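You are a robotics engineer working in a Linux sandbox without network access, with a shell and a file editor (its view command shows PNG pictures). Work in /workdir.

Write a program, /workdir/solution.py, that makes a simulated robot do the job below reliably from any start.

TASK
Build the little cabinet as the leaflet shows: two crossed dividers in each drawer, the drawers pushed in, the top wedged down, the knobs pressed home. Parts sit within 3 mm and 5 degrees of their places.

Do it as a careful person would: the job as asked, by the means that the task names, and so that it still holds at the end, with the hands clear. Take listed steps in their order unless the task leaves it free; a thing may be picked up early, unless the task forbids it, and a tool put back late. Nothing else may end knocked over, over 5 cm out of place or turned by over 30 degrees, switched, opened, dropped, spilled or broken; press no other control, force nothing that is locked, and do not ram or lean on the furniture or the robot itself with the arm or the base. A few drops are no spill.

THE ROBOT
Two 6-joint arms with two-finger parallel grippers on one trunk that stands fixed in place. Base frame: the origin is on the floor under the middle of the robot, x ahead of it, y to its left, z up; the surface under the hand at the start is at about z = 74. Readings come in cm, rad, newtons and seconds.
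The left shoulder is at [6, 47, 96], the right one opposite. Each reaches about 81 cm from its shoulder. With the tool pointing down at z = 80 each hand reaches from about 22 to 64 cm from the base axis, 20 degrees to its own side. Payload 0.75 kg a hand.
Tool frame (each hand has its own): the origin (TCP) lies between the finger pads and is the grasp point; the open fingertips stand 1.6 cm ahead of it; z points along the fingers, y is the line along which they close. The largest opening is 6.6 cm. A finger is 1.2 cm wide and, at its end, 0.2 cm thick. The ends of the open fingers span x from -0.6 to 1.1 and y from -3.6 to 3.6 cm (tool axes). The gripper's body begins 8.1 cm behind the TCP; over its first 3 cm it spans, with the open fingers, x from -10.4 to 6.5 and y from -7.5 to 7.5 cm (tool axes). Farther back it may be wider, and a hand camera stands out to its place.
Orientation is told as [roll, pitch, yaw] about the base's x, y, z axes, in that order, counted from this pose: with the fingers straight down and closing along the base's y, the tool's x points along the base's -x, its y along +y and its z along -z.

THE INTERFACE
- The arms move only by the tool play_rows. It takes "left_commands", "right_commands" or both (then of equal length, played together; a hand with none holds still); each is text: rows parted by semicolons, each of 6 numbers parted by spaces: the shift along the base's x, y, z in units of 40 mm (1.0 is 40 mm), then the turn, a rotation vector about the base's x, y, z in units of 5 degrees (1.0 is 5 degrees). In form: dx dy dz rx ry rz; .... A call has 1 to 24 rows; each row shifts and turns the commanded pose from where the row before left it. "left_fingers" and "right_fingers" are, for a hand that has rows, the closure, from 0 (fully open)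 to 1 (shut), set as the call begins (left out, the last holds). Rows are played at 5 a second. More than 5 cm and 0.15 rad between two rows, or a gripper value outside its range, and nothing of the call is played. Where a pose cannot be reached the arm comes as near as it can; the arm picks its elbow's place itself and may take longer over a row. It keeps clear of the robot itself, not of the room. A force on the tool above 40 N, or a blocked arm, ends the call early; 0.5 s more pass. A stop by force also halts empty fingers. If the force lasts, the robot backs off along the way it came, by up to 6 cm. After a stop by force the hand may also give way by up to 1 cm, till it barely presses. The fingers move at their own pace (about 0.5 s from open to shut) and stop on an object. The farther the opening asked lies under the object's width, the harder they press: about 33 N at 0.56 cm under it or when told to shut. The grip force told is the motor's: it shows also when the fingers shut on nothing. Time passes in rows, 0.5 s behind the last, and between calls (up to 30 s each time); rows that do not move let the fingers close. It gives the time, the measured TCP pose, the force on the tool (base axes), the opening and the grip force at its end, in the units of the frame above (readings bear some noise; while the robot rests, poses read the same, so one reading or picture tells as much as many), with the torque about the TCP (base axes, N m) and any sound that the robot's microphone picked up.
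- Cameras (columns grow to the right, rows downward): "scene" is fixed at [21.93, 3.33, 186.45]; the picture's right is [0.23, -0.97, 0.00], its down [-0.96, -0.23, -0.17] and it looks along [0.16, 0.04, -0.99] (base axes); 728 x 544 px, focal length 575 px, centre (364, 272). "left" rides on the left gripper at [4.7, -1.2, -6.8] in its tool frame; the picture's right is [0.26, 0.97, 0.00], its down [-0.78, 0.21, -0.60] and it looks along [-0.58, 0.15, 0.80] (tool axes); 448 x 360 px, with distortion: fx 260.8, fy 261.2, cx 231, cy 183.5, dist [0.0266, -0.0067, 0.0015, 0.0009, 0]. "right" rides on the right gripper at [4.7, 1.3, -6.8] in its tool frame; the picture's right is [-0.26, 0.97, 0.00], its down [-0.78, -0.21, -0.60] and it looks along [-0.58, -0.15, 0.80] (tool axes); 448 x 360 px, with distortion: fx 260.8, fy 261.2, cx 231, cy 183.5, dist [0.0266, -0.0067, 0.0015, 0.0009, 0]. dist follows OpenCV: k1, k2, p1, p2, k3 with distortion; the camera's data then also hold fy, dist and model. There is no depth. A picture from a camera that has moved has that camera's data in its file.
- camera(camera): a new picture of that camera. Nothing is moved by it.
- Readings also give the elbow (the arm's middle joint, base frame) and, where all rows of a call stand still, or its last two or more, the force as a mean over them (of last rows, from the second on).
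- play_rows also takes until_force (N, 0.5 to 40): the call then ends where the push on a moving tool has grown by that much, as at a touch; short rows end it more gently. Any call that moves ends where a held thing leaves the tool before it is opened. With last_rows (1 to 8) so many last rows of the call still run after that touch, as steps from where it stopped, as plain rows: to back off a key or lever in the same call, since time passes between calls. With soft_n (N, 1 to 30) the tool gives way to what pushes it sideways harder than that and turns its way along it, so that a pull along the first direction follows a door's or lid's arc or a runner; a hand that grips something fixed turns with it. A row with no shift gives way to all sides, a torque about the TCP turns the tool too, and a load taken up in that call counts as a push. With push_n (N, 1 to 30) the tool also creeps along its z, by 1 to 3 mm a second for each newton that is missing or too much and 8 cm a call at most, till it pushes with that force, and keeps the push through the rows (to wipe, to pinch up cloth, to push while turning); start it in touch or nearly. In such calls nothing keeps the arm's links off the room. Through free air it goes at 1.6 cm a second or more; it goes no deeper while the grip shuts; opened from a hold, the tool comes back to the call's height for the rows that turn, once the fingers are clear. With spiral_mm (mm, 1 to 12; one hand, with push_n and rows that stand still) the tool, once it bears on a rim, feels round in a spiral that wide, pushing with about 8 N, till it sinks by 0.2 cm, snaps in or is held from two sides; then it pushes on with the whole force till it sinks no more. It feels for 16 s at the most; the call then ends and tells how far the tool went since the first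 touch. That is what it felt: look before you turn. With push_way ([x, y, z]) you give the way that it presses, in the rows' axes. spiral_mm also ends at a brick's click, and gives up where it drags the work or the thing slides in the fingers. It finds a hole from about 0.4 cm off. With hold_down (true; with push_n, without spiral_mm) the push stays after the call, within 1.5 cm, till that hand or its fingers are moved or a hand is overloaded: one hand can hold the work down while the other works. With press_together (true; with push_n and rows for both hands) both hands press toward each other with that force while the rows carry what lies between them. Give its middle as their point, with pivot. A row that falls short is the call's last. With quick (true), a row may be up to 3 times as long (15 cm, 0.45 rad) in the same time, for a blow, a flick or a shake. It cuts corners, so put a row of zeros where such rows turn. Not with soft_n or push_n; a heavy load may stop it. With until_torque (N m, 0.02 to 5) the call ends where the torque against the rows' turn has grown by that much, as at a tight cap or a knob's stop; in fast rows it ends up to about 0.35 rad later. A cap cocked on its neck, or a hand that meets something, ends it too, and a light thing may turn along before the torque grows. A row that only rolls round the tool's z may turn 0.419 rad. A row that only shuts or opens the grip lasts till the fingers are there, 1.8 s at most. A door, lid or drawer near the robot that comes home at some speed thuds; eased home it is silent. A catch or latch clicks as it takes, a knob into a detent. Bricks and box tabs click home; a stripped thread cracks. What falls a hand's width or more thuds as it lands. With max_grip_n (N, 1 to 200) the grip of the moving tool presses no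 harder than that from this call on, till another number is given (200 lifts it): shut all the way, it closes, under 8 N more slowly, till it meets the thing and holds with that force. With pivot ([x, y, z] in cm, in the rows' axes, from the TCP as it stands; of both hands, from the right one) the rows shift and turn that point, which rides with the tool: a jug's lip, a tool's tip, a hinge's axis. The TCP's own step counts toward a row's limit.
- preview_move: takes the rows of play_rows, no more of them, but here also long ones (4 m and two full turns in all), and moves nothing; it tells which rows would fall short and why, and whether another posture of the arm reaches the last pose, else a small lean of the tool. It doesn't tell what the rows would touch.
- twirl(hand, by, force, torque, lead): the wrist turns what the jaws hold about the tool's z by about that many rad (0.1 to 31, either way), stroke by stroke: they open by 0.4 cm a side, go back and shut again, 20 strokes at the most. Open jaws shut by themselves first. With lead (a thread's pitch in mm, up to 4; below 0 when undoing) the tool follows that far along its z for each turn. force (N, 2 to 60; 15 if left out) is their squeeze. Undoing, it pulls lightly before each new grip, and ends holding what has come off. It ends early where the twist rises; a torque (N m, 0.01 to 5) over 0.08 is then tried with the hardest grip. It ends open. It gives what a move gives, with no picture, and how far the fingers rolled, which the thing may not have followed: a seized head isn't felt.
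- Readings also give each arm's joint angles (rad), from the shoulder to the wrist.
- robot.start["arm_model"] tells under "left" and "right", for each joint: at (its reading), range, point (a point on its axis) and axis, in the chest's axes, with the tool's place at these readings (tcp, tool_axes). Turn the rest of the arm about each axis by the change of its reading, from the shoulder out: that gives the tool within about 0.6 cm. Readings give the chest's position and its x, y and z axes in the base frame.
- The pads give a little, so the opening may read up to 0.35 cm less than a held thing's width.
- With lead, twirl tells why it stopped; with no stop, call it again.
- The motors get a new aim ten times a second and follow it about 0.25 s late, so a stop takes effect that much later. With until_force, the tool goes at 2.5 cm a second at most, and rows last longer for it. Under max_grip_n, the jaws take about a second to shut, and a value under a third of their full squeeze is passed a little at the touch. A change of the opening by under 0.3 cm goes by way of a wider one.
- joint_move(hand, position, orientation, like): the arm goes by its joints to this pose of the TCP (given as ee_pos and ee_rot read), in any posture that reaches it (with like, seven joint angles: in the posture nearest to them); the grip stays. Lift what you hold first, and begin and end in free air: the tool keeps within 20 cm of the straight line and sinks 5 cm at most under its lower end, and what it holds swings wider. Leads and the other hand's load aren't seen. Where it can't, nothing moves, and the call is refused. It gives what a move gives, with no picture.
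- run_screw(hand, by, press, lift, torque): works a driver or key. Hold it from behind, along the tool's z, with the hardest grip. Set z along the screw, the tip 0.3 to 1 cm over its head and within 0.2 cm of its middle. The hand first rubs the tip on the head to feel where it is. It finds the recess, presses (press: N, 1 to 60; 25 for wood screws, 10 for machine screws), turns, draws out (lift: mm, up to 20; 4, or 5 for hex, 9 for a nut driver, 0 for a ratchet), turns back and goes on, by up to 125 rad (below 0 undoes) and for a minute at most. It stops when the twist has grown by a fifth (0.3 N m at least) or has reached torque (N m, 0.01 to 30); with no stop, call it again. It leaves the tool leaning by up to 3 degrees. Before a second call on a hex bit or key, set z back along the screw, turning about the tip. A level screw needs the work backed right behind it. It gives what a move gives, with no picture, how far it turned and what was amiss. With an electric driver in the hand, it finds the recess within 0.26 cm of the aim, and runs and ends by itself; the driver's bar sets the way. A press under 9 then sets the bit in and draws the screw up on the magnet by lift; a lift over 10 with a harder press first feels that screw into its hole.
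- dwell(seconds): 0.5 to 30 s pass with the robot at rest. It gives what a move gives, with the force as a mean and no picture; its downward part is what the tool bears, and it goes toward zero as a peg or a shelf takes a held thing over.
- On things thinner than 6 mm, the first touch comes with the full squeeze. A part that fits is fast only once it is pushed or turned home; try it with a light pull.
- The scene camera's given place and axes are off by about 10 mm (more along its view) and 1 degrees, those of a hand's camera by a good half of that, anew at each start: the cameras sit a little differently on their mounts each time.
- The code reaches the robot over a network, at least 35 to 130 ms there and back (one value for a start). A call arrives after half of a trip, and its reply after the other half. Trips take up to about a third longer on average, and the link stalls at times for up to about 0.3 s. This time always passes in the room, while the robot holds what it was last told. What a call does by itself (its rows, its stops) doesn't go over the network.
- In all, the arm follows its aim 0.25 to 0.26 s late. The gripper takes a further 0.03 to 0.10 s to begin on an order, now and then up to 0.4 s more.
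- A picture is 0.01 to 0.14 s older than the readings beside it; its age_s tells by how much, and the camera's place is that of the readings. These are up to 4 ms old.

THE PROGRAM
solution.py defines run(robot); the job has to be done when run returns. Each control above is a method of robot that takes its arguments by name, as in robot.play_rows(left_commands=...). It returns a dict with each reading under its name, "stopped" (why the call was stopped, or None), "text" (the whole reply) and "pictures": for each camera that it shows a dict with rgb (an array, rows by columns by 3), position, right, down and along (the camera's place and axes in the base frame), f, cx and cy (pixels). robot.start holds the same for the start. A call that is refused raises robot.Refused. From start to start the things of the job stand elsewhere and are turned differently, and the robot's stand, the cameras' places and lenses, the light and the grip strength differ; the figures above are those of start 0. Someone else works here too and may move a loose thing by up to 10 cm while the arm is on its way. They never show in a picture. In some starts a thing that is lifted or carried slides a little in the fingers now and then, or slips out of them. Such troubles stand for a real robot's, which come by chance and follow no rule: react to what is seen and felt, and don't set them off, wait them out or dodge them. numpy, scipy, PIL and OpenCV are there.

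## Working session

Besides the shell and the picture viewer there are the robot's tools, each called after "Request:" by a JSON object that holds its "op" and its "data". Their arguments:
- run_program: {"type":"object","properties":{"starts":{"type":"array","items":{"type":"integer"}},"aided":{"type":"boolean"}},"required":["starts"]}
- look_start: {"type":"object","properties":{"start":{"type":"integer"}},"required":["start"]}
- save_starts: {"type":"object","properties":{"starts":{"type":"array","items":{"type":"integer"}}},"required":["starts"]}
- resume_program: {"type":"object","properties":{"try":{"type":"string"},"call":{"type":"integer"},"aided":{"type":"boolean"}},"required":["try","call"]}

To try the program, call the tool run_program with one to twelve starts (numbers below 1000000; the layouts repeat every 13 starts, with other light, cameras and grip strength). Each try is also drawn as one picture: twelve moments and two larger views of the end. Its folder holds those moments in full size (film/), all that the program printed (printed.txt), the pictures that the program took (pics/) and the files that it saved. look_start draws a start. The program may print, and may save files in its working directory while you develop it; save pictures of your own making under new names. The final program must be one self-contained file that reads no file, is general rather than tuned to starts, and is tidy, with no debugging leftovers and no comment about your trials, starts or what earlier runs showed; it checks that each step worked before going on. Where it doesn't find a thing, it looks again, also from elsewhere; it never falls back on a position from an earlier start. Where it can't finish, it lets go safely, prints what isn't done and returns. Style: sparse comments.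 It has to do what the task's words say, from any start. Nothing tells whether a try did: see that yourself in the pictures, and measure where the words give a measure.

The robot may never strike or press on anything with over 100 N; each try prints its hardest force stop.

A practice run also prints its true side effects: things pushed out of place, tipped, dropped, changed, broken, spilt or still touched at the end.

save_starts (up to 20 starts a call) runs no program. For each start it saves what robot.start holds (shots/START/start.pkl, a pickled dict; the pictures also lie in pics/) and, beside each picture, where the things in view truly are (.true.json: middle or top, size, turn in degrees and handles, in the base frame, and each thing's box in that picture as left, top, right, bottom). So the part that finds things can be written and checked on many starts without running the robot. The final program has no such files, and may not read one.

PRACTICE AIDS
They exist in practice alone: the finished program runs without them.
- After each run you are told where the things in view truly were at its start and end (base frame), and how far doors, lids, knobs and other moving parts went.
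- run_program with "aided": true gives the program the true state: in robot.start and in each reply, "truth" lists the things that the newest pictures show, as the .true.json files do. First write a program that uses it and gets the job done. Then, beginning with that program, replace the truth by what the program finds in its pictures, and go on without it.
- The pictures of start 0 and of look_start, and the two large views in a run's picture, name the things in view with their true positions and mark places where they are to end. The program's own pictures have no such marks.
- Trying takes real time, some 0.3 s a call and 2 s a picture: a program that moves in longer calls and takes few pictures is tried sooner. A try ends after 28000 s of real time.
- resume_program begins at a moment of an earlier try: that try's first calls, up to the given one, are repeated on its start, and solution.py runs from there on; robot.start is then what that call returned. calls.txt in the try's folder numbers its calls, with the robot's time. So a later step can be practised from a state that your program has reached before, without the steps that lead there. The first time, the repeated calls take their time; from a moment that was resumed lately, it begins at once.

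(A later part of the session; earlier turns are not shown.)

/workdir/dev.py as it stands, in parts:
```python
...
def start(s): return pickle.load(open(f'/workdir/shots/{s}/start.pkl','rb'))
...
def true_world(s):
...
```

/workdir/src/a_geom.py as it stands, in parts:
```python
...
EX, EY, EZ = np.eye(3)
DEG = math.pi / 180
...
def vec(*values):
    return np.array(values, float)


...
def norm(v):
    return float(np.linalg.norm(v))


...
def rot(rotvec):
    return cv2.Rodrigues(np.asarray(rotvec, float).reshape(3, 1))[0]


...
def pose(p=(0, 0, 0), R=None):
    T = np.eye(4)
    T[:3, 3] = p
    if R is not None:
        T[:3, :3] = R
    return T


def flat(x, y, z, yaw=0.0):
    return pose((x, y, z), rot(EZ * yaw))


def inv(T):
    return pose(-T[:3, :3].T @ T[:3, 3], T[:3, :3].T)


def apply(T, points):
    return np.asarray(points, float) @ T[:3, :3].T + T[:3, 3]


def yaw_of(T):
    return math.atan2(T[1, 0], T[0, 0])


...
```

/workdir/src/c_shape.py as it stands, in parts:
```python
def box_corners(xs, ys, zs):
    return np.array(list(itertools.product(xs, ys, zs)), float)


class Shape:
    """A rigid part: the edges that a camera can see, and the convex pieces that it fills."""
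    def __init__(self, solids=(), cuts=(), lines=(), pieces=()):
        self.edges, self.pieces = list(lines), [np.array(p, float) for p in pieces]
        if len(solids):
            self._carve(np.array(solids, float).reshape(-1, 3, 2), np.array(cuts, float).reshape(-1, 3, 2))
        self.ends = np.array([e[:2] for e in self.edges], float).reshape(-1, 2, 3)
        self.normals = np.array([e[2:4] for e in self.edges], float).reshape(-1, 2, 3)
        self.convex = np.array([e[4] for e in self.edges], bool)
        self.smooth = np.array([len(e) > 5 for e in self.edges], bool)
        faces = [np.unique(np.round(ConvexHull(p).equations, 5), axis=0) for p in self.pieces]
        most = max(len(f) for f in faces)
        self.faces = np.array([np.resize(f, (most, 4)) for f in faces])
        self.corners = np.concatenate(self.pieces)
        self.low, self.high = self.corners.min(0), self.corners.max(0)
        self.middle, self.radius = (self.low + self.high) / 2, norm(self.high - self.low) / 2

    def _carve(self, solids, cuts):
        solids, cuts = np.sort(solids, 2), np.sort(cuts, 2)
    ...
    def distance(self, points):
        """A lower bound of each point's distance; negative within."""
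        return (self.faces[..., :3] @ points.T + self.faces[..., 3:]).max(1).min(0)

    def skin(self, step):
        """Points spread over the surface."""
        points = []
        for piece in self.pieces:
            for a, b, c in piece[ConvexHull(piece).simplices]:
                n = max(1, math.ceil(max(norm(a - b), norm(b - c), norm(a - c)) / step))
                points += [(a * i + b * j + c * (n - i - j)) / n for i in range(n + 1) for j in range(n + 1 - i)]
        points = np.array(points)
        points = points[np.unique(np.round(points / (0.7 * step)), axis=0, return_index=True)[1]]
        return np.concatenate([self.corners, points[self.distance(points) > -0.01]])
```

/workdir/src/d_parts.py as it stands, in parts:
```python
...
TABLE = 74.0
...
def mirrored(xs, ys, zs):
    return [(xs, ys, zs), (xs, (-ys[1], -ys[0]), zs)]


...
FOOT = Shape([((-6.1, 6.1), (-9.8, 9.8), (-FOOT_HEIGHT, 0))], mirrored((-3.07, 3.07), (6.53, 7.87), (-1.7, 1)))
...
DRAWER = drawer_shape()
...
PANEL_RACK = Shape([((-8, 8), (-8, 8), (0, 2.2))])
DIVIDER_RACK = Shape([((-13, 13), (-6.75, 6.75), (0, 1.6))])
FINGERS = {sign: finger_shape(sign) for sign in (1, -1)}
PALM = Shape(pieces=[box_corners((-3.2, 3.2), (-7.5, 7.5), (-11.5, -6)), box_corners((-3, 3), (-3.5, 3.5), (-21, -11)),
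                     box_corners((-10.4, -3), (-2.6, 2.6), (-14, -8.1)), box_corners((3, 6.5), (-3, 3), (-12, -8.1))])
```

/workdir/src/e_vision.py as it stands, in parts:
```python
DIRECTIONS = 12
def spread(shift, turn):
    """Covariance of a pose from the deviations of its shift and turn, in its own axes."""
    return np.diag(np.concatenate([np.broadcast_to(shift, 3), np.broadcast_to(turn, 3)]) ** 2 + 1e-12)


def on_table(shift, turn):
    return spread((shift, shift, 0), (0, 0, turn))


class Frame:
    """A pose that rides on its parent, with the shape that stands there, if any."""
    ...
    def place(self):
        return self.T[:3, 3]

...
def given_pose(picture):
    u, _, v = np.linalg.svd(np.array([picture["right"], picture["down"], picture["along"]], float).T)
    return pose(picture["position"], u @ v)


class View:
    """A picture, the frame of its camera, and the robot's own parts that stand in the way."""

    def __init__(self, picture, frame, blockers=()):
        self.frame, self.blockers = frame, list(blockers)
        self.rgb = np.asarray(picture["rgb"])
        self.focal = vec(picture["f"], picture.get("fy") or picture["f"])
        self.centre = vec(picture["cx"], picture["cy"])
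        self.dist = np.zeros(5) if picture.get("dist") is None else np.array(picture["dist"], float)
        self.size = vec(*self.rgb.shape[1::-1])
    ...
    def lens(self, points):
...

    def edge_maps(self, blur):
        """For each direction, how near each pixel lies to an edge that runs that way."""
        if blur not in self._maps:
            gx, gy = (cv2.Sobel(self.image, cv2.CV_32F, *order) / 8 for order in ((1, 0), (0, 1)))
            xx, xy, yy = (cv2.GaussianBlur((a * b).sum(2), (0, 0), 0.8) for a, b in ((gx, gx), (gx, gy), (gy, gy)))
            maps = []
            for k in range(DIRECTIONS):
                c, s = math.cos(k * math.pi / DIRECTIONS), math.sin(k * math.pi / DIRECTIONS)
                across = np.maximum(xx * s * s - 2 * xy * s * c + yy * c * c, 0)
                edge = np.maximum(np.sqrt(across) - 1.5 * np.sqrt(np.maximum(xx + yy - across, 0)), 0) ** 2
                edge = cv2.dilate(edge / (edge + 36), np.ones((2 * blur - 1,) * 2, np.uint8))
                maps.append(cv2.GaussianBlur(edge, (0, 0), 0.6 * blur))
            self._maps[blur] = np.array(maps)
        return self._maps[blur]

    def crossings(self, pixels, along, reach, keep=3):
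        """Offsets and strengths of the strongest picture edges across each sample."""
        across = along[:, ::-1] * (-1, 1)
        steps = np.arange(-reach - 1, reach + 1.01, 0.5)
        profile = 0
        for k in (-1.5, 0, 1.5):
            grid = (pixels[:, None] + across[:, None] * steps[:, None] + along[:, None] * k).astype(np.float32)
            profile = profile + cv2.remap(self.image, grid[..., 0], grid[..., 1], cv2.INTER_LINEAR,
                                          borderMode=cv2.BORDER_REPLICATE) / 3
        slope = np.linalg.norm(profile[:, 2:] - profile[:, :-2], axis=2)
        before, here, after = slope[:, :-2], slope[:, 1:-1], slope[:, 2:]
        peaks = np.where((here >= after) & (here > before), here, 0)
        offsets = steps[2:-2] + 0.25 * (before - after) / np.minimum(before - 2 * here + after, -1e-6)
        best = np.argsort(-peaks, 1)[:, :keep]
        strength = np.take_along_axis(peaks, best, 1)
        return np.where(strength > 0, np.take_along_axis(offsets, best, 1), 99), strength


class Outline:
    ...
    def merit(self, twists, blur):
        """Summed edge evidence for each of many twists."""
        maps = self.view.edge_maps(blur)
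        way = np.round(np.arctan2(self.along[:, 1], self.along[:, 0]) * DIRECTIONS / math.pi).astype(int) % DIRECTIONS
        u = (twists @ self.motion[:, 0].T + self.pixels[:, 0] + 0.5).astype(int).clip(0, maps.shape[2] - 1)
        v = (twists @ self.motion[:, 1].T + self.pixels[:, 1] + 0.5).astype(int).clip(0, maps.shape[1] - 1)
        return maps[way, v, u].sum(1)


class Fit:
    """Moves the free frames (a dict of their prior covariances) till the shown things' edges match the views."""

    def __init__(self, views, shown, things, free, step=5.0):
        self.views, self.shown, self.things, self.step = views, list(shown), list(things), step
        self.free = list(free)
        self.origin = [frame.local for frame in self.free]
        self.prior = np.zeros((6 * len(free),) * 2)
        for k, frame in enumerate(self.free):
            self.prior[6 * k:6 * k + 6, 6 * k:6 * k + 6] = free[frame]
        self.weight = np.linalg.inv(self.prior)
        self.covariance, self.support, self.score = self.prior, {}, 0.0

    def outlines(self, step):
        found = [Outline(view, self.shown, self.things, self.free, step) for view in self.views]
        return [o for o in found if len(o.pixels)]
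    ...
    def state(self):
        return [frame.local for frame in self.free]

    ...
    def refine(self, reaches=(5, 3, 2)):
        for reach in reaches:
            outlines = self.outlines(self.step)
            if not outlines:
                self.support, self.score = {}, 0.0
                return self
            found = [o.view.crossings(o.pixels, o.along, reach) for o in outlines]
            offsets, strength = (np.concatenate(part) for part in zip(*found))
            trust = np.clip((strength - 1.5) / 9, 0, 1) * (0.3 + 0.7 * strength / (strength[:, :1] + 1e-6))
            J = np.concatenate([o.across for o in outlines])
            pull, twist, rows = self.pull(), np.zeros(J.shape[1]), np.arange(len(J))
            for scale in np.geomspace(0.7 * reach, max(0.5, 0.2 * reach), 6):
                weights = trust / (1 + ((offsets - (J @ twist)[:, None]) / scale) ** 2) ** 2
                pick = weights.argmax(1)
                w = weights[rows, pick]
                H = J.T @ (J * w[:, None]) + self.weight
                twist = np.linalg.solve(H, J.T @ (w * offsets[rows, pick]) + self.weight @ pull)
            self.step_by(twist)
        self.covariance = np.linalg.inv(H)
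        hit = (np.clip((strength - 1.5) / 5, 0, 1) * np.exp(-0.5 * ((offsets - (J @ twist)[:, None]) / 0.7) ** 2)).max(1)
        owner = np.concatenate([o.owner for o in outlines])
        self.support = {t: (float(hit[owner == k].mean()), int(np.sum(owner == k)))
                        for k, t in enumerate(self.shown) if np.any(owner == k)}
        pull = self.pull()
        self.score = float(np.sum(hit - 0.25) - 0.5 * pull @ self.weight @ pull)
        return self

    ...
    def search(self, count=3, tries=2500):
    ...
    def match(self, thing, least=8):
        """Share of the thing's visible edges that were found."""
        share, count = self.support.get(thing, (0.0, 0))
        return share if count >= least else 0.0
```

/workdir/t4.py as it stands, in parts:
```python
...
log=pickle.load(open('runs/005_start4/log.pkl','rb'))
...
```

```bash
cd /workdir && mkdir -p old && mv m?.py meas.py t1.py t2.py t3.py t4.py k?.py x1.py x2.py x3.py old/ && cp -r src old/src0 && python - <<'EOF'
import re
s=open('src/e_vision.py').read()
s=s.replace("np.broadcast_to(turn, 3)]) ** 2 + 1e-12)","np.broadcast_to(turn, 3)]) ** 2 + 1e-8)")
a=s.index('    def edge_maps(self, blur):');b=s.index('    def crossings(')
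s=s[:a]+'''    def maps(self, blur):
        if blur not in self._maps:
            if 0 not in self._maps:
                self._maps[0] = edge_maps(self.image)
            self._maps[blur] = widened(self._maps[0], blur)
        return self._maps[blur]

'''+s[b:]
s=s.replace('self.view.edge_maps(blur)','self.view.maps(blur)')
s=s.replace('''class View:
''','''def edge_maps(image):
    """For each direction, how much of an edge runs that way through each pixel."""
    gx, gy = (cv2.Sobel(image, cv2.CV_32F, *order) / 8 for order in ((1, 0), (0, 1)))
    xx, xy, yy = (cv2.GaussianBlur(cv2.transform(a * b, np.ones((1, 3))), (0, 0), 0.8)
                  for a, b in ((gx, gx), (gx, gy), (gy, gy)))
    maps = []
    for k in range(DIRECTIONS):
        c, s = math.cos(k * math.pi / DIRECTIONS), math.sin(k * math.pi / DIRECTIONS)
        across = np.maximum(xx * (s * s) - xy * (2 * s * c) + yy * (c * c), 0)
        edge = np.maximum(np.sqrt(across) - 1.5 * np.sqrt(np.maximum(xx + yy - across, 0)), 0) ** 2
        maps.append((255 * edge / (edge + 36)).astype(np.uint8))
    return maps


def widened(maps, blur):
    kernel = np.ones((2 * blur - 1,) * 2, np.uint8)
    return np.array([cv2.GaussianBlur(cv2.dilate(m, kernel), (0, 0), 0.6 * blur) for m in maps])


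def direction_index(rise, run):
    return np.round(np.arctan2(rise, run) * DIRECTIONS / math.pi).astype(int) % DIRECTIONS


class View:
''')
s=s.replace("way = np.round(np.arctan2(self.along[:, 1], self.along[:, 0]) * DIRECTIONS / math.pi).astype(int) % DIRECTIONS","way = direction_index(self.along[:, 1], self.along[:, 0])")
s=s.replace("return maps[way, v, u].sum(1)","return maps[way, v, u].sum(1) / 255")
a=s.index('class Fit:');b=s.index('        self.weight = np.linalg.inv')
s=s[:a]+'''class Fit:
    """Moves the free frames, within their joint prior, till the shown things' edges match the views."""

    def __init__(self, views, shown, things, free, prior, step=5.0):
        self.views, self.shown, self.things, self.step = views, list(shown), list(things), step
        self.free, self.prior = list(free), prior
        self.origin = self.state()
'''+s[b:]
s=s.replace('''                w = weights[rows, pick]
''','''                w = 0.5 * weights[rows, pick]
''')
open('src/e_vision.py','w').write(s)

s=open('src/c_shape.py').read()
s=s.replace('''        self.middle, self.radius = (self.low + self.high) / 2, norm(self.high - self.low) / 2
''','''        self.middle, self.radius = (self.low + self.high) / 2, norm(self.high - self.low) / 2
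        self._skins = {}
''')
a=s.index('    def skin(self, step):')
s=s[:a]+'''    def skin(self, step):
        """Points spread over the surface."""
        if step not in self._skins:
            points = []
            for piece in self.pieces:
                for a, b, c in piece[ConvexHull(piece).simplices]:
                    n = max(1, math.ceil(1.5 * max(norm(a - b), norm(b - c), norm(a - c)) / step))
                    i, j = np.nonzero(np.add.outer(np.arange(n + 1), np.arange(n + 1)) <= n)
                    points.append((np.outer(i, a) + np.outer(j, b) + np.outer(n - i - j, c)) / n)
            points = np.concatenate([self.corners] + points)
            points = points[self.distance(points) > -0.01]
            cells = np.unique(np.round(points / step), axis=0, return_index=True)[1]
            self._skins[step] = np.concatenate([self.corners[ConvexHull(self.corners).vertices], points[cells]])
        return self._skins[step]


def convex_shape(points):
    points = np.array(points, float)
    hull = ConvexHull(points)
    lines = [(*points[np.delete(corners, k)], hull.equations[face, :3], hull.equations[other, :3], True)
             for face, corners in enumerate(hull.simplices) for k, other in enumerate(hull.neighbors[face])
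             if other > face and hull.equations[face, :3] @ hull.equations[other, :3] < 0.9999]
    return Shape(lines=lines, pieces=[points])


def turned_shape(profile, count=20):
    """A body turned about x, from the (x, radius) corners of its profile, in the order of rising x."""
    turns = np.arange(count + 1) * 2 * math.pi / count
    rims, facets = ([vec(0, math.cos(t), math.sin(t)) for t in turns + lag] for lag in (0, math.pi / count))
    steps = np.diff(profile, axis=0)
    slopes = steps / np.linalg.norm(steps, axis=1, keepdims=True)

    def at(i, k):
        return EX * profile[i][0] + rims[k] * profile[i][1]

    def normal(i, k):
        return facets[k % count] * slopes[i][0] - EX * slopes[i][1]
    lines, pieces = [], []
    for i in range(1, len(profile) - 1):
        convex = slopes[i - 1][0] * slopes[i][1] - slopes[i - 1][1] * slopes[i][0] < 0
        smooth = (True,) if slopes[i - 1] @ slopes[i] > 0.8 else ()
        lines += [(at(i, k), at(i, k + 1), normal(i - 1, k), normal(i, k), convex, *smooth) for k in range(count)]
    for i in np.nonzero(steps[:, 0] > 0)[0]:
        lines += [(at(i, k), at(i + 1, k), normal(i, k - 1), normal(i, k), True, True) for k in range(count)]
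        pieces.append([at(j, k) for j in (i, i + 1) for k in range(count)])
    return Shape(lines=lines, pieces=pieces)
'''
open('src/c_shape.py','w').write(s)

s=open('src/d_parts.py').read()
s=s.replace('''FINGERS =''','''KNOB_BLOCK = Shape([((-6, 6), (-2, 2), (0, 2))])
WEDGE = convex_shape([(x, y, z) for x, height in ((-2.3, 1.3), (2.3, 0.9)) for y in (-0.6, 0.6) for z in (0, height)])
KNOB = turned_shape([(-1.8, 0), (-1.8, 1.1), (-0.8, 1.1), (-0.8, 0.6), (0, 0.6), (0, 0.37), (1.2, 0.37), (1.2, 0)])
FINGERS =''')
s=s.replace("box_corners((3, 6.5), (-3, 3), (-12, -8.1))])","box_corners((3, 6.5), (-2.6, 2.6), (-12, -6.2))])")
s+='''LIMB = Shape([((-3, 3), (-3.5, 3.5), (-2, 32))])
STAND = Shape([((-20, 18), (-70, 70), (60, 83.5)), ((-20, -2), (-70, 70), (60, 150))]
              + mirrored((-4, 16.5), (36.5, 57.5), (60, 86)) + mirrored((-1, 13), (40, 54), (60, 100)))
'''
open('src/d_parts.py','w').write(s)
EOF
cat > src/f_find.py <<'EOF'
CELL = 0.25
FIELD_X, FIELD_Y = np.arange(8, 92, CELL), np.arange(-68, 72, CELL)
FIELD = np.stack(np.meshgrid(FIELD_X, FIELD_Y, indexing="ij"), -1)
RIM = 44


def from_above(view, z):
    """The picture redrawn on the field's grid at one height, and where it has anything to show."""
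    local = apply(inv(view.frame.T), np.dstack([FIELD, np.full(FIELD.shape[:2], z)]))
    pixels = view.lens(local).astype(np.float32)
    shown = (local[..., 2] > 1) & np.all((pixels > 2) & (pixels < view.size - 3), -1)
    return cv2.remap(view.image, pixels[..., 0], pixels[..., 1], cv2.INTER_LINEAR,
                     borderMode=cv2.BORDER_REPLICATE), shown


def cells_of(points):
    return (np.asarray(points)[..., :2] - FIELD[0, 0]) / CELL


def paint(mask, points):
    hull = cv2.convexHull(np.round(cells_of(points)[:, ::-1].clip(-2000, 2000)).astype(np.int32))
    cv2.fillConvexPoly(mask, hull, 1)


def covered(view, things, z):
    """The cells at one height that the things hide from the view."""
    mask, eye = np.zeros(FIELD.shape[:2], np.uint8), view.frame.place
    for thing in things:
        for piece in thing.shape.pieces:
            rays = apply(thing.T, piece) - eye
            paint(mask, eye + rays * ((z - eye[2]) / np.minimum(rays[:, 2], -0.5))[:, None])
    return mask


def disc(radius):
    size = 2 * round(radius / CELL) + 1
    return cv2.getStructuringElement(cv2.MORPH_ELLIPSE, (size, size))


def peaks(score, count, apart):
    score = score.astype(np.float32)
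    for _ in range(count):
        i, j = np.unravel_index(score.argmax(), score.shape)
        yield i, j, float(score[i, j])
        cv2.circle(score, (int(j), int(i)), int(apart), -1e9, -1)


def flat_places(view, shape, rest, level, yaws, count):
    """Poses at which the edges of a shape at one height of it match best; `rest` is how it lies on the table."""
    maps = widened(edge_maps(from_above(view, level)[0]), 2)
    ends = apply(rest, shape.ends)
    ends = ends[np.all(np.abs(ends[..., 2] - level) < 0.06, 1), :, :2]
    lengths = np.linalg.norm(ends[:, 1] - ends[:, 0], axis=1)
    marks = np.linspace(0, lengths.sum(), 72, endpoint=False) + 0.2
    which = np.searchsorted(np.cumsum(lengths), marks)
    ways = (ends[:, 1] - ends[:, 0])[which] / lengths[which, None]
    points = ends[which, 1] - ways * (np.cumsum(lengths)[which] - marks)[:, None]
    rows, columns = (n - 2 * RIM for n in FIELD.shape[:2])
    sums = np.zeros((len(yaws), (rows + 1) // 2, (columns + 1) // 2), np.uint16)
    for total, yaw in zip(sums, yaws):
        R = rot(EZ * yaw)[:2, :2]
        cells = np.round(points @ R.T / CELL).astype(int).clip(-RIM, RIM) + RIM
        for (i, j), k in zip(cells, direction_index(*(ways @ R.T).T)):
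            total += maps[k, i:i + rows:2, j:j + columns:2]
    return [flat(*FIELD[RIM + 2 * i, RIM + 2 * j], 0, yaws[sums[:, i, j].argmax()]) @ rest
            for i, j, _ in peaks(sums.max(0), count, 5)]


def table_likeness(image, free):
    """How far each cell's hue lies from the table's, and how bright it is beside the table round it."""
    light = image.sum(2) + 12
    hue = cv2.GaussianBlur((image + 4) / light[..., None], (0, 0), 0.6)
    middle = free & (np.abs(FIELD[..., 0] - 52) < 22) & (np.abs(FIELD[..., 1] - 5) < 48)
    off = np.linalg.norm(hue - np.median(hue[middle if middle.sum() > 500 else free], 0), axis=2)
    table = (free & (off < 0.04)).astype(np.float32)
    around = cv2.blur(light * table, (41, 41)) + 0.01 * np.median(light[table > 0])
    return off, light * (cv2.blur(table, (41, 41)) + 0.01) / around


def dark_spots(view, things):
    """Small dark parts on the table, as (x, y, yaw, is long), the plainest first."""
    image, shown = from_above(view, TABLE + 1.3)
    free = shown & (covered(view, things + view.blockers, TABLE + 1.3) == 0)
    off, light = table_likeness(image, free)
    dark = (np.clip((off - 0.025) / 0.035, 0, 1) * np.clip((0.85 - light) / 0.25, 0, 1)).astype(np.float32) * free
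    grid = np.mgrid[-14:15, -14:15] * CELL
    forms = [(0.0, False, np.hypot(*grid) - 1.05)]
    for yaw in np.arange(12) * math.pi / 12:
        along, across = np.tensordot(rot(EZ * yaw)[:2, :2].T, grid, 1)
        forms.append((yaw, True, np.maximum(np.abs(along) - 2.2, np.abs(across) - 0.6)))
    inside = (FIELD[..., 0] > 19) & (FIELD[..., 0] < 82) & (np.abs(FIELD[..., 1]) < 60)
    spots = []
    for _ in range(10):
        scores = [cv2.filter2D(dark, -1, (edge < 0) / np.sum(edge < 0)
                               - 0.9 * (np.abs(edge - 0.9) < 0.35) / np.sum(np.abs(edge - 0.9) < 0.35)) * inside
                  for _, _, edge in forms]
        k, i, j = np.unravel_index(np.argmax(scores), np.shape(scores))
        if scores[k][i, j] < 0.3:
            break
        spots.append((*FIELD[i, j], *forms[k][:2], float(scores[k][i, j])))
        dark[i - 14:i + 15, j - 14:j + 15] *= forms[k][2] > 0.45
    return spots


def table_and_leaflet(view, things):
    """The cells of the table, and a prism round the leaflet."""
    image, shown = from_above(view, TABLE)
    hidden = cv2.dilate(covered(view, things + view.blockers, TABLE), disc(0.75)) > 0
    off, light = table_likeness(image, shown & ~hidden)
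    plain = cv2.morphologyEx((shown & (off < 0.04)).astype(np.uint8), cv2.MORPH_OPEN, disc(0.5))
    table = cv2.morphologyEx(plain | (cv2.dilate(covered(view, things, TABLE), disc(1)) > 0), cv2.MORPH_CLOSE, disc(2.5))
    far = (FIELD[..., 0] > 60) & (FIELD[..., 0] < 84) & (np.abs(FIELD[..., 1] - 20) < 38)
    other = cv2.morphologyEx((far & shown & ~hidden & (plain == 0)).astype(np.uint8), cv2.MORPH_OPEN, disc(2.5))
    count, labels, stats, _ = cv2.connectedComponentsWithStats(other)
    if count < 2:
        return table > 0, None
    outline = FIELD[labels == 1 + stats[1:, cv2.CC_STAT_AREA].argmax()]
    corners = cv2.boxPoints(cv2.minAreaRect(outline.astype(np.float32)))
    return table > 0, Shape(pieces=[[(x, y, z) for x, y in corners for z in (TABLE, TABLE + 32)]])
EOF
cat > t7.py <<'EOF'
exec(open('dev.py').read())
ims=[]
P=[(s,pickle.load(open(f'runs/006_start{s}/log.pkl','rb'))[1]) for s in (4,2,10)]+[(s,start(s)['pictures']['scene']) for s in (5,7,1)]
for s,p in P:
    cam=Frame(given_pose(p));v=View(p,cam);W=true_world(s)
    t=time.time()
    for name,shape,rest,level,yaws,n in (('board',FOOT,flat(0,0,76.2),76.2,np.arange(0,180,5),4),('drawer',DRAWER,flat(0,0,74),77.6,np.arange(0,360,5),6),('rack',PANEL_RACK,flat(0,0,74),76.2,np.arange(-20,21,5),4),('drack',DIVIDER_RACK,flat(0,0,74),75.6,np.arange(-20,21,5),3),('block',KNOB_BLOCK,flat(0,0,74),76,np.arange(-20,21,5),4)):
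        C=flat_places(v,shape,rest,level,yaws*DEG,n);o=[]
        for T in C:
            F=Frame(T,None,shape);f=Fit([v],[F],[F],[F],on_table(0.6,0.06),3).refine((4,3,2))
            o.append('(%.0f %.0f %.0f: %.2f)'%(*F.place[:2],yaw_of(F.T)/DEG,f.match(F)))
        print(s,name,*o)
    print(time.time()-t);t=time.time()
    f=Fit([v],W,W,[cam],spread(1.2,0.02)).search(6,8000);t=time.time()
    sp=dark_spots(v,W);print(np.array(sp),time.time()-t)
    tab,leaf=table_and_leaflet(v,W)
    im=np.clip(from_above(v,74)[0][:,:,::-1],0,255).astype(np.uint8).copy();im[~tab]=im[~tab]//2+np.array([80,0,0],np.uint8)
    for x,y,*_ in sp: cv2.circle(im,tuple(int(a) for a in cells_of([x,y])[::-1]),9,(0,0,255))
    if leaf: cv2.polylines(im,[cv2.convexHull(cells_of(leaf.corners)[:,::-1].astype(np.int32))],True,(0,255,255))
    ims.append(im[::-1,::-1])
grid(ims,3)
EOF
python t7.py
```

```text
4 board (43 8 153: 0.94) (35 -15 1: 0.69) (74 41 89: 0.54) (73 9 76: 0.44)
4 drawer (32 29 -6: 0.85) (58 28 1: 0.92) (45 28 2: 0.92) (69 10 176: 0.49) (34 44 1: 0.54) (43 44 -0: 0.50)
4 rack (45 29 0: 0.63) (48 29 2: 0.66) (42 29 0: 0.60) (37 43 0: 0.67)
4 drack (53 28 1: 0.65) (39 28 -5: 0.45) (42 44 1: 0.91)
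4 block (37 -31 1: 0.80) (55 -16 20: 0.46) (53 -13 -17: 0.49) (44 35 1: 0.64)
0.511793851852417
[[ 78.25    7.25    1.309   1.      0.939]
 [ 71.75  -31.      0.      0.      0.91 ]
 [ 48.25  -33.5     0.      0.      0.909]
 [ 65.25  -19.      1.047   1.      0.828]
 [ 34.25  -37.25    0.      0.      0.812]
 [ 19.25   14.      1.571   1.      0.75 ]
 [ 78.25   30.      2.094   1.      0.694]
 [ 76.75   28.75    0.      0.      0.682]
 [ 78.25   18.75    2.094   1.      0.652]
 [ 71.25   17.      0.      0.      0.651]] 1.2138116359710693
2 board (47 6 9: 0.90) (36 -17 3: 0.65) (45 26 9: 0.51) (49 25 97: 0.45)
2 drawer (33 25 10: 0.88) (46 25 5: 0.87) (62 27 -1: 0.88) (76 15 4: 0.46) (36 42 0: 0.62) (45 42 -4: 0.46)
2 rack (60 28 0: 0.56) (45 28 0: 0.56) (50 28 2: 0.52) (34 -15 3: 0.59)
2 drack (44 43 0: 0.72) (40 25 1: 0.41) (41 43 0: 0.61)
2 block (38 -31 0: 0.76) (60 -19 -1: 0.56) (55 -19 -4: 0.57) (47 -55 -6: 0.47)
0.49668121337890625
[[ 62.25   10.75    2.094   1.      0.929]
 [ 59.25  -33.25    0.      0.      0.853]
 [ 62.    -24.      0.262   1.      0.837]
 [ 51.5   -42.      0.      0.      0.794]
 [ 44.5   -23.25    0.      0.      0.764]
 [ 81.5    37.5     1.309   1.      0.675]
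 [ 76.75   27.5     0.      1.      0.661]
 [ 77.25   24.25    1.309   1.      0.763]
 [ 75.25   24.25    1.571   1.      0.783]
 [ 75.25   35.      1.571   1.      0.653]] 1.2243821620941162
10 board (49 7 6: 0.87) (34 -9 1: 0.52) (78 20 96: 0.42) (37 45 94: 0.44)
10 drawer (32 30 -1: 0.88) (46 30 -2: 0.82) (60 28 155: 0.67) (73 18 180: 0.42) (33 45 1: 0.49) (73 21 -180: 0.47)
10 rack (35 31 -2: 0.56) (43 31 -1: 0.58) (31 45 -2: 0.43) (49 31 -0: 0.52)
10 drack (40 31 -2: 0.47) (41 46 0: 0.71) (38 46 0: 0.57)
10 block (35 -28 1: 0.88) (59 -17 -3: 0.42) (52 -16 -6: 0.45) (56 -17 1: 0.34)
0.6152398586273193
[[ 39.    -43.25    0.      0.      0.865]
 [ 64.5   -18.75    0.      0.      0.838]
 [ 22.25   14.5     1.571   1.      0.836]
 [ 22.25   20.      1.571   1.      0.852]
 [ 22.25  -56.25    1.571   1.      0.833]
 [ 33.    -40.25    0.      0.      0.831]
 [ 49.75  -31.      1.833   1.      0.77 ]
 [ 22.25   25.5     1.571   1.      0.764]
 [ 22.75   40.25    1.571   1.      0.739]
 [ 22.25   48.75    1.309   1.      0.734]] 1.355062484741211
5 board (44 11 116: 0.84) (35 -13 -2: 0.73) (49 29 -0: 0.48) (80 19 112: 0.43)
5 drawer (37 31 -179: 0.76) (49 30 179: 0.78) (60 30 -2: 0.91) (76 17 15: 0.49) (48 28 -6: 0.49) (60 28 -3: 0.61)
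5 rack (50 31 0: 0.60) (62 30 -1: 0.61) (34 -14 -1: 0.51) (34 31 1: 0.62)
5 drack (55 31 1: 0.49) (43 32 -2: 0.55) (45 32 1: 0.60)
5 block (38 -28 -0: 0.67) (55 -6 10: 0.46) (56 -14 -0: 0.59) (56 -10 10: 0.53)
0.586932897567749
[[ 55.    -22.75    0.      0.      0.906]
 [ 59.      5.5     2.356   1.      0.881]
 [ 64.75  -20.75    0.      0.      0.866]
 [ 73.5    26.5     1.309   1.      0.803]
 [ 63.     -5.      0.      1.      0.793]
 [ 49.5   -24.5     0.      0.      0.703]
 [ 22.25   51.75    1.571   1.      0.648]
 [ 51.5    30.      1.571   1.      0.626]
 [ 44.5    35.75    0.      1.      0.592]
 [ 49.25   36.      0.      1.      0.55 ]] 1.5998773574829102
7 board (38 -22 5: 0.87) (51 27 84: 0.54) (38 25 -1: 0.45) (38 28 -1: 0.51)
7 drawer (37 25 -176: 0.70) (49 26 175: 0.69) (63 24 -4: 0.83) (79 17 14: 0.49) (37 23 4: 0.65) (63 22 -4: 0.63)
7 rack (50 26 2: 0.61) (52 26 -5: 0.64) (40 26 4: 0.63) (66 24 -5: 0.58)
7 drack (57 27 -4: 0.71) (44 27 5: 0.52) (55 -15 1: 0.51)
7 block (40 -34 0: 0.88) (58 -20 0: 0.58) (57 -16 0: 0.55) (54 -21 -0: 0.68)
0.6372358798980713
[[ 47.75  -45.      0.      0.      0.812]
 [ 69.25  -32.75    0.      0.      0.786]
 [ 43.75   20.25    1.571   1.      0.777]
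 [ 27.5   -10.75    1.571   1.      0.749]
 [ 62.5   -40.5     0.      0.      0.717]
 [ 81.     20.      0.      0.      0.695]
 [ 80.25   29.5     0.      0.      0.682]
 [ 80.     26.      1.047   1.      0.784]
 [ 78.75   27.75    0.      0.      0.71 ]
 [ 57.5   -31.      0.785   1.      0.678]] 1.433497428894043
1 board (52 19 97: 0.47) (67 21 86: 0.48) (63 20 98: 0.50) (65 20 96: 0.50)
1 drawer (39 19 -3: 0.85) (51 18 7: 0.89) (64 20 0: 0.89) (78 10 8: 0.47) (40 36 -0: 0.57) (77 21 -173: 0.54)
1 rack (57 -21 -0: 0.81) (51 22 0: 0.62) (64 22 7: 0.61) (66 20 -6: 0.42)
1 drack (59 20 8: 0.53) (45 19 -2: 0.39) (60 -22 1: 0.39)
1 block (42 -38 -0: 0.81) (58 -25 -4: 0.62) (60 -26 4: 0.33) (55 -25 -5: 0.62)
0.7112526893615723
[[ 72.75  -22.5     0.      0.      0.721]
 [ 50.75  -43.5     2.618   1.      0.682]
 [ 54.5   -37.      0.      0.      0.681]
 [ 49.75  -30.      0.      0.      0.667]
 [ 78.75   25.      0.      0.      0.663]
 [ 78.5    22.      0.785   1.      0.702]
 [ 79.75   15.      1.833   1.      0.66 ]
 [ 79.25   11.      0.524   1.      0.626]
 [ 78.25   14.25    1.833   1.      0.684]
 [ 31.25  -32.25    2.88    1.      0.586]] 1.5006780624389648
```

View /workdir/v/a.png

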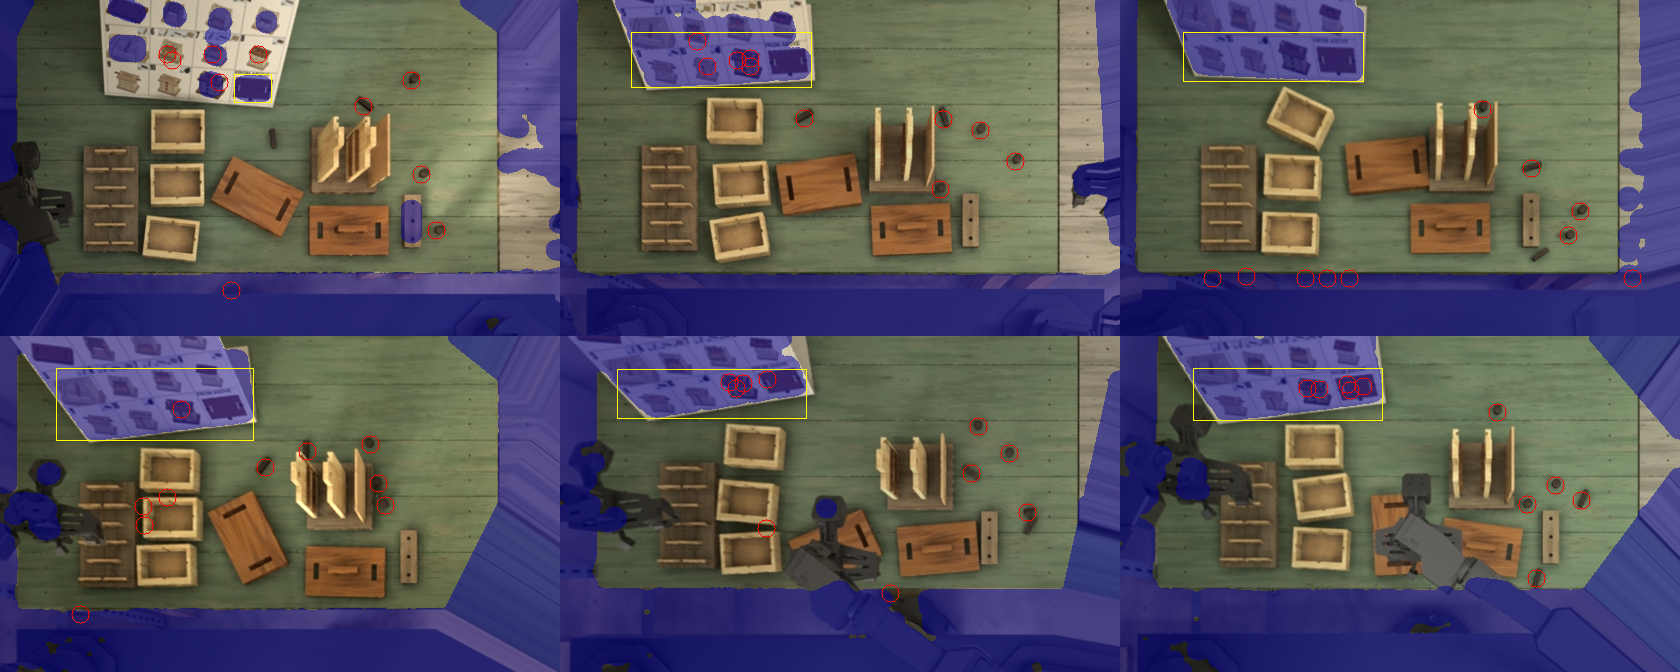

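```bash
cd /workdir && python - <<'EOF'
s=open('src/f_find.py').read()
a=s.index('def flat_places')
s=s[:a]+'''def level_edges(members, count=90):
    """Samples of the upper, level edges of an assembly, and their directions, by height."""
    ends = np.concatenate([apply(m.T, m.shape.ends[m.shape.convex & np.any(
        m.shape.normals @ m.T[2, :3] > 0.9, 1)]) for m in members])
    lengths = np.linalg.norm(ends[:, 1] - ends[:, 0], axis=1)
    marks = (np.arange(count) + 0.5) * lengths.sum() / count
    which = np.searchsorted(np.cumsum(lengths), marks)
    ways = (ends[:, 1] - ends[:, 0])[which] / lengths[which, None]
    points = ends[which, 1] - ways * (np.cumsum(lengths)[which] - marks)[:, None]
    levels = np.round(points[:, 2] * 2)
    return {points[levels == z, 2].mean(): (points[levels == z, :2], ways[levels == z, :2])
            for z in np.unique(levels) if np.sum(levels == z) > 5}


def flat_places(view, members, yaws, count, known=()):
    """Shifts and turns on the table under which an assembly, posed about the origin, matches the picture best."""
    rows, columns = (n - 2 * RIM for n in FIELD.shape[:2])
    sums = np.zeros((len(yaws), (rows + 1) // 2, (columns + 1) // 2), np.uint16)
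    for level, (points, ways) in level_edges(members).items():
        maps = widened(edge_maps(from_above(view, level)[0]), 2)
        maps[:, cv2.dilate(covered(view, list(known) + view.blockers, level), disc(0.5)) > 0] = 60
        for total, yaw in zip(sums, yaws):
            R = rot(EZ * yaw)[:2, :2]
            cells = np.round(points @ R.T / CELL).astype(int).clip(-RIM, RIM) + RIM
            for (i, j), k in zip(cells, direction_index(*(ways @ R.T).T)):
                total += maps[k, i:i + rows:2, j:j + columns:2]
    return [flat(*FIELD[RIM + 2 * i, RIM + 2 * j], 0, yaws[sums[:, i, j].argmax()])
            for i, j, _ in peaks(sums.max(0), count, 5)]


def unlike_table(image, free):
    """How much redder each cell is than the table, and how bright it is beside the table round it."""
    red, green = image[..., 0], image[..., 1]
    hue = cv2.GaussianBlur((red - green) / (red + green + 8), (0, 0), 0.6)
    middle = free & (np.abs(FIELD[..., 0] - 52) < 22) & (np.abs(FIELD[..., 1] - 5) < 48)
    off = hue - np.percentile(hue[middle if middle.sum() > 500 else free], 35)
    table = (free & (off < 0.03)).astype(np.float32)
    around = cv2.blur(green * table, (41, 41)) + 0.01 * np.median(green[table > 0])
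    return off, green * (cv2.blur(table, (41, 41)) + 0.01) / around


def largest(mask):
    count, labels, stats, _ = cv2.connectedComponentsWithStats(mask.astype(np.uint8))
    return labels == (1 + stats[1:, cv2.CC_STAT_AREA].argmax() if count > 1 else 1)


def table_and_leaflet(view, things):
    """The cells of the table that things can lie on, and a prism round the leaflet."""
    image, shown = from_above(view, TABLE)
    taken = cv2.dilate(covered(view, things, TABLE), disc(1)) > 0
    free = shown & ~taken & (cv2.dilate(covered(view, view.blockers, TABLE), disc(3)) == 0)
    off, _ = unlike_table(image, free)
    plain = cv2.morphologyEx((free & (off < 0.035)).astype(np.uint8), cv2.MORPH_OPEN, disc(0.75))
    table, leaflet = np.zeros_like(plain), np.zeros_like(plain)
    paint(table, FIELD[largest(cv2.morphologyEx(plain | taken, cv2.MORPH_CLOSE, disc(1.5)))])
    other = table & free & (plain == 0) & (FIELD[..., 0] > 58)
    outline = FIELD[largest(cv2.morphologyEx(other, cv2.MORPH_OPEN, disc(2.5)))]
    if len(outline) < 1500:
        return table > 0, None
    corners = cv2.approxPolyDP(cv2.convexHull(outline.astype(np.float32)), 1.2, True)[:, 0]
    paint(leaflet, corners)
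    return (table > 0) & (cv2.dilate(leaflet, disc(1.5)) == 0), Shape(
        pieces=[[(x, y, z) for x, y in corners for z in (TABLE, TABLE + 32)]])


def dark_spots(view, things, table):
    """Small dark parts on the table, as (place, yaw, whether it is long), the plainest first."""
    level, half = TABLE + 1.3, 14
    image, shown = from_above(view, level)
    free = shown & (cv2.erode(table.astype(np.uint8), disc(1)) > 0) & (covered(view, things + view.blockers, level) == 0)
    if free.sum() < 500:
        return []
    off, light = unlike_table(image, free)
    dark = np.pad(np.clip((off - 0.02) / 0.04, 0, 1) * np.clip((0.8 - light) / 0.2, 0, 1) * free, 3 * half)
    grid = np.mgrid[-half:half + 1, -half:half + 1] * CELL
    yaws, edges = [None], [np.hypot(*grid) - 1.05]
    for yaw in np.arange(12) * math.pi / 12:
        along, across = np.tensordot(rot(EZ * yaw)[:2, :2].T, grid, 1)
        yaws.append(yaw), edges.append(np.maximum(np.abs(along) - 2.2, np.abs(across) - 0.6))
    kernels = [((e < 0) / np.sum(e < 0) - 0.7 * (np.abs(e - 0.9) < 0.35) / np.sum(np.abs(e - 0.9) < 0.35))
               .astype(np.float32) for e in edges]
    dark, spots = dark.astype(np.float32), []
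    for i, j, _ in peaks(cv2.blur(dark, (5, 5)), 16, 6):
        window = dark[max(i - 2 * half, 0):i + 2 * half + 1, max(j - 2 * half, 0):j + 2 * half + 1]
        scores = np.array([cv2.matchTemplate(window, kernel, cv2.TM_CCORR) for kernel in kernels])
        k, di, dj = np.unravel_index(scores.argmax(), scores.shape)
        if scores.max() > 0.3:
            window[di:di + 2 * half + 1, dj:dj + 2 * half + 1] *= edges[k] > 0.45
            spots.append((scores.max(), FIELD[0, 0] + CELL * vec(i + di - 4 * half, j + dj - 4 * half), yaws[k]))
    return [(place, yaw) for _, place, yaw in sorted(spots, key=lambda spot: -spot[0])]
'''
s=s.replace('''"""Small dark parts on the table, as (place, yaw, whether it is long), the plainest first."""''','''"""Small dark parts on the table, the plainest first: the place of each, and its yaw if it is long."""''')
open('src/f_find.py','w').write(s)
EOF
cat > t7.py <<'EOF'
exec(open('dev.py').read())
ims=[]
P=[(s,pickle.load(open(f'runs/006_start{s}/log.pkl','rb'))[1]) for s in (4,2,10)]+[(s,start(s)['pictures']['scene']) for s in (5,7,12)]
def kit(name):
    R=Frame(flat(0,0,74),None,{'rack':PANEL_RACK,'drack':DIVIDER_RACK,'block':KNOB_BLOCK,'drawer':DRAWER,'top':TOP,'foot':FOOT}[name])
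    if name=='foot': R.local=flat(0,0,76.2)
    if name=='rack': return [R,Frame(pose((0,6,2.2)),R,SIDES[1],'sideL'),Frame(pose((0,-1,2.2)),R,SIDES[-1],'sideR'),Frame(pose((0,-6.0,0.55),rot(EX*0.037)@rot(EZ*-math.pi/2)),R,BACK,'back')]
    if name=='drack': return [R]+[Frame(pose((-11.22+4.5*i,0,0.6)),R,(LONG_DIVIDER,SHORT_DIVIDER)[i%2],'div') for i in range(6)]
    return [R]
for s,p in P:
    cam=Frame(given_pose(p));v=View(p,cam);W=true_world(s);known=[]
    t=time.time()
    for name,yaws,n in (('drawer',np.arange(0,360,5),5),('foot',np.arange(0,180,5),3),('top',np.arange(0,180,5),3),('rack',np.arange(-20,21,5),3),('drack',np.arange(-20,21,5),3),('block',np.arange(-20,21,5),3)):
        M=kit(name);F=M[0];rest=F.local
        C=flat_places(v,M,yaws*DEG,n,known);o=[];res=[]
        for T in C:
            F.local=T@rest;f=Fit([v],M,M+known,[F],on_table(0.6,0.06),3).refine((4,3,2))
            m=sum(a*b for a,b in f.support.values())/max(1,sum(b for a,b in f.support.values()))
            o.append('(%.0f %.0f %.0f: %.2f %.0f)'%(*F.place[:2],yaw_of(F.T)/DEG,m,f.score));res.append((f.score,F.local))
        res.sort(key=lambda r:-r[0])
        for sc,T in res[:3 if name=='drawer' else 1]:
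            M=kit(name);M[0].local=T;known+=M
        print(s,name,*o)
    print(time.time()-t);t=time.time()
    f=Fit([v],W,W,[cam],spread(1.2,0.02)).search(6,8000);t=time.time()
    tab,leaf=table_and_leaflet(v,W)
    sp=dark_spots(v,W,tab);print(sp,time.time()-t)
    im=np.clip(from_above(v,74)[0][:,:,::-1],0,255).astype(np.uint8).copy();im[~tab]=im[~tab]//2+np.array([80,0,0],np.uint8)
    for xy,yaw in sp: cv2.circle(im,tuple(int(a) for a in cells_of(xy)[::-1]),9,(0,0,255) if yaw is None else (255,0,255))
    if leaf: cv2.polylines(im,[cv2.convexHull(cells_of(leaf.corners)[:,::-1].astype(np.int32))],True,(0,255,255))
    ims.append(im[::-1,::-1])
grid(ims,3)
EOF
python t7.py
```

```text
4 drawer (32 29 -6: 0.85 135) (58 28 1: 0.92 147) (45 28 2: 0.92 151) (69 10 176: 0.49 51) (34 44 1: 0.54 67)
4 foot (43 8 153: 0.94 147) (35 -15 1: 0.69 100) (77 41 89: 0.54 61)
4 top (35 -15 1: 0.87 156) (77 41 89: 0.54 69) (74 8 76: 0.45 48)
4 rack (52 -13 1: 0.86 314) (73 10 -10: 0.43 89) (54 -13 1: 0.58 171)
4 drack (42 44 1: 0.93 304) (37 44 1: 0.59 153) (33 44 0: 0.53 127)
4 block (37 -31 1: 0.80 43) (79 3 -13: 0.61 26) (76 4 -14: 0.63 28)
0.9996237754821777
[(array([ 48.25, -33.5 ]), None), (array([ 34.25, -37.25]), None), (array([33.5, 59. ]), np.float64(0.2617993877991494)), (array([43.25, 59.75]), np.float64(1.5707963267948966)), (array([53.75, 63.25]), np.float64(0.5235987755982988)), (array([41.25, 55.5 ]), np.float64(2.6179938779914944)), (array([53.5, 65. ]), np.float64(0.5235987755982988)), (array([50.25, 63.25]), None), (array([38.25, 56.  ]), np.float64(1.832595714594046)), (array([36.5 , 55.75]), None), (array([40.  , 61.25]), np.float64(0.2617993877991494)), (array([41.  , 58.25]), np.float64(1.5707963267948966)), (array([40.5 , 54.25]), None)] 0.1689929962158203
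2 drawer (46 25 5: 0.87 138) (33 25 10: 0.88 144) (62 27 -1: 0.88 133) (76 15 -176: 0.49 47) (36 42 0: 0.62 82)
2 foot (47 6 9: 0.90 135) (36 -17 3: 0.65 94) (81 14 94: 0.55 60)
2 top (36 -17 3: 0.89 171) (57 -15 90: 0.59 84) (36 -20 3: 0.60 92)
2 rack (53 -14 0: 0.85 288) (50 -14 0: 0.63 185) (48 -14 -0: 0.56 146)
2 drack (43 43 0: 0.85 245) (34 43 0: 0.63 161) (39 43 0: 0.63 158)
2 block (38 -31 0: 0.76 41) (46 -55 -5: 0.48 17) (43 -55 0: 0.45 15)
1.259676218032837
[(array([62.25, 10.75]), np.float64(2.0943951023931953)), (array([ 62., -24.]), np.float64(0.2617993877991494)), (array([ 51.5, -42. ]), None), (array([ 59.25, -33.25]), None), (array([ 44.5 , -23.25]), None), (array([33.25, -8.75]), np.float64(0.0)), (array([47.  , 17.75]), np.float64(0.0)), (array([ 34., -23.]), np.float64(0.0)), (array([ 29.75, -30.  ]), np.float64(1.3089969389957472))] 0.16640233993530273
10 drawer (32 30 -1: 0.88 156) (46 30 -2: 0.82 136) (60 28 -25: 0.83 131) (73 18 180: 0.42 37) (33 45 1: 0.49 57)
10 foot (49 7 6: 0.87 138) (34 -9 1: 0.52 63) (75 23 -1: 0.39 29)
10 top (34 -9 1: 0.87 168) (53 -13 91: 0.56 84) (79 19 88: 0.51 59)
10 rack (51 -11 0: 0.79 303) (48 -11 0: 0.53 140) (53 -11 1: 0.51 142)
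10 drack (41 46 0: 0.86 266) (32 46 0: 0.53 126) (36 46 0: 0.57 143)
10 block (35 -28 1: 0.88 55) (75 15 -1: 0.46 15) (38 -28 1: 0.77 45)
1.0762434005737305
[(array([ 39.  , -43.25]), None), (array([ 32.75, -40.25]), None), (array([ 49.75, -31.  ]), np.float64(1.832595714594046)), (array([ 64.5 , -18.75]), None), (array([ 28., -33.]), np.float64(2.0943951023931953)), (array([55.  , -4.75]), np.float64(0.0)), (array([33.75, -3.75]), np.float64(0.0)), (array([46., 36.]), np.float64(0.0)), (array([ 34., -18.]), np.float64(0.0)), (array([ 29.75, -30.  ]), np.float64(1.3089969389957472))] 0.17105627059936523
5 drawer (37 31 1: 0.87 123) (49 30 -1: 0.89 125) (60 30 -2: 0.91 124) (76 16 -174: 0.53 53) (48 27 174: 0.45 39)
5 foot (44 11 116: 0.84 122) (35 -13 -2: 0.73 108) (81 19 103: 0.44 36)
5 top (35 -13 -2: 0.77 132) (55 -9 93: 0.47 54) (80 19 113: 0.52 56)
5 rack (54 -12 -0: 0.78 270) (51 -12 10: 0.41 77) (56 -12 1: 0.50 125)
5 drack (45 46 -0: 0.79 183) (41 46 -0: 0.55 102) (37 46 -0: 0.58 112)
5 block (38 -28 -0: 0.67 34) (80 12 7: 0.73 31) (78 11 9: 0.57 21)
1.1489882469177246
[(array([42.25, 60.5 ]), np.float64(2.0943951023931953)), (array([43.25, 64.25]), np.float64(1.3089969389957472)), (array([40.5 , 56.25]), None), (array([41.75, 58.25]), np.float64(2.356194490192345)), (array([47.5 , 60.75]), None), (array([45.25, 57.  ]), None), (array([41.75, 54.5 ]), np.float64(0.5235987755982988)), (array([46.25, 64.25]), np.float64(1.832595714594046)), (array([47.5, 56.5]), np.float64(1.832595714594046)), (array([48.25, 63.75]), None), (array([45.75, 53.25]), np.float64(1.5707963267948966)), (array([43.25, 52.25]), None), (array([45.25, 61.  ]), np.float64(1.832595714594046)), (array([48.25, 53.5 ]), np.float64(1.3089969389957472)), (array([46.75, 65.5 ]), np.float64(0.2617993877991494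)), (array([43.75, 61.  ]), None)] 0.16591262817382812
7 drawer (37 25 4: 0.78 91) (49 26 -5: 0.76 88) (63 24 -4: 0.83 98) (79 17 -171: 0.53 47) (37 23 4: 0.65 69)
7 foot (38 -22 5: 0.87 129) (38 -25 5: 0.66 77) (58 -16 86: 0.48 46)
7 top (58 -16 91: 0.56 68) (54 -16 92: 0.49 54) (60 -16 90: 0.56 67)
7 rack (80 39 9: 0.49 83) (78 16 19: 0.38 52) (81 31 19: 0.46 83)
7 drack (46 42 0: 0.71 131) (42 42 0: 0.58 89) (51 42 -0: 0.53 78)
7 block (40 -34 0: 0.88 33) (43 -34 0: 0.72 25) (38 -34 0: 0.73 22)
1.0749309062957764
[(array([30.75, -0.25]), np.float64(0.7853981633974483)), (array([49.5 , 48.25]), np.float64(2.0943951023931953)), (array([33.75, -7.25]), np.float64(0.0)), (array([47.  , 54.75]), None), (array([49.25,  1.  ]), np.float64(0.5235987755982988)), (array([46.75, 48.25]), np.float64(1.5707963267948966)), (array([46.5 ,  3.25]), np.float64(2.0943951023931953)), (array([32.5, -1.5]), None), (array([45. , 56.5]), np.float64(0.2617993877991494)), (array([43.5, 59.5]), np.float64(1.5707963267948966)), (array([45.5 , 53.25]), np.float64(2.0943951023931953)), (array([46.75, 61.  ]), np.float64(0.0)), (array([46.75, 58.75]), np.float64(0.0)), (array([44.75, 50.75]), None), (array([49.25, 53.5 ]), np.float64(1.5707963267948966)), (array([48.5, 57. ]), None)] 0.16487455368041992
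12 drawer (38 32 -7: 0.50 64) (75 25 176: 0.50 59) (63 34 -6: 0.69 111) (50 30 -1: 0.67 108) (77 54 -2: 0.30 12)
12 foot (57 13 100: 0.86 160) (39 -8 167: 0.68 115) (80 24 86: 0.51 61)
12 top (39 -8 167: 0.86 182) (81 24 86: 0.58 88) (38 -10 167: 0.53 83)
12 rack (56 -7 0: 0.80 328) (58 -7 3: 0.42 104) (53 -8 -11: 0.37 70)
12 drack (46 50 0: 0.52 130) (45 -52 1: 0.45 24) (79 25 0: 0.35 40)
12 block (40 -25 1: 0.84 53) (38 -24 -4: 0.44 17) (79 21 -10: 0.49 19)
1.1431727409362793
[(array([ 35. , -32.5]), None), (array([31.5, 51.5]), np.float64(2.0943951023931953)), (array([31.5, 48.5]), np.float64(2.6179938779914944)), (array([38.5, 40. ]), np.float64(0.7853981633974483)), (array([31.5, 46.5]), np.float64(2.6179938779914944)), (array([47.5, 38. ]), np.float64(1.0471975511965976)), (array([44.75, 40.  ]), np.float64(2.0943951023931953)), (array([47.5 , 41.25]), np.float64(0.0)), (array([42.75, 39.75]), np.float64(2.0943951023931953)), (array([45.  , 35.25]), np.float64(1.5707963267948966)), (array([32.75, 52.25]), None), (array([48.75, 37.  ]), np.float64(0.0)), (array([30.  , 50.75]), None)] 0.1687471866607666
```

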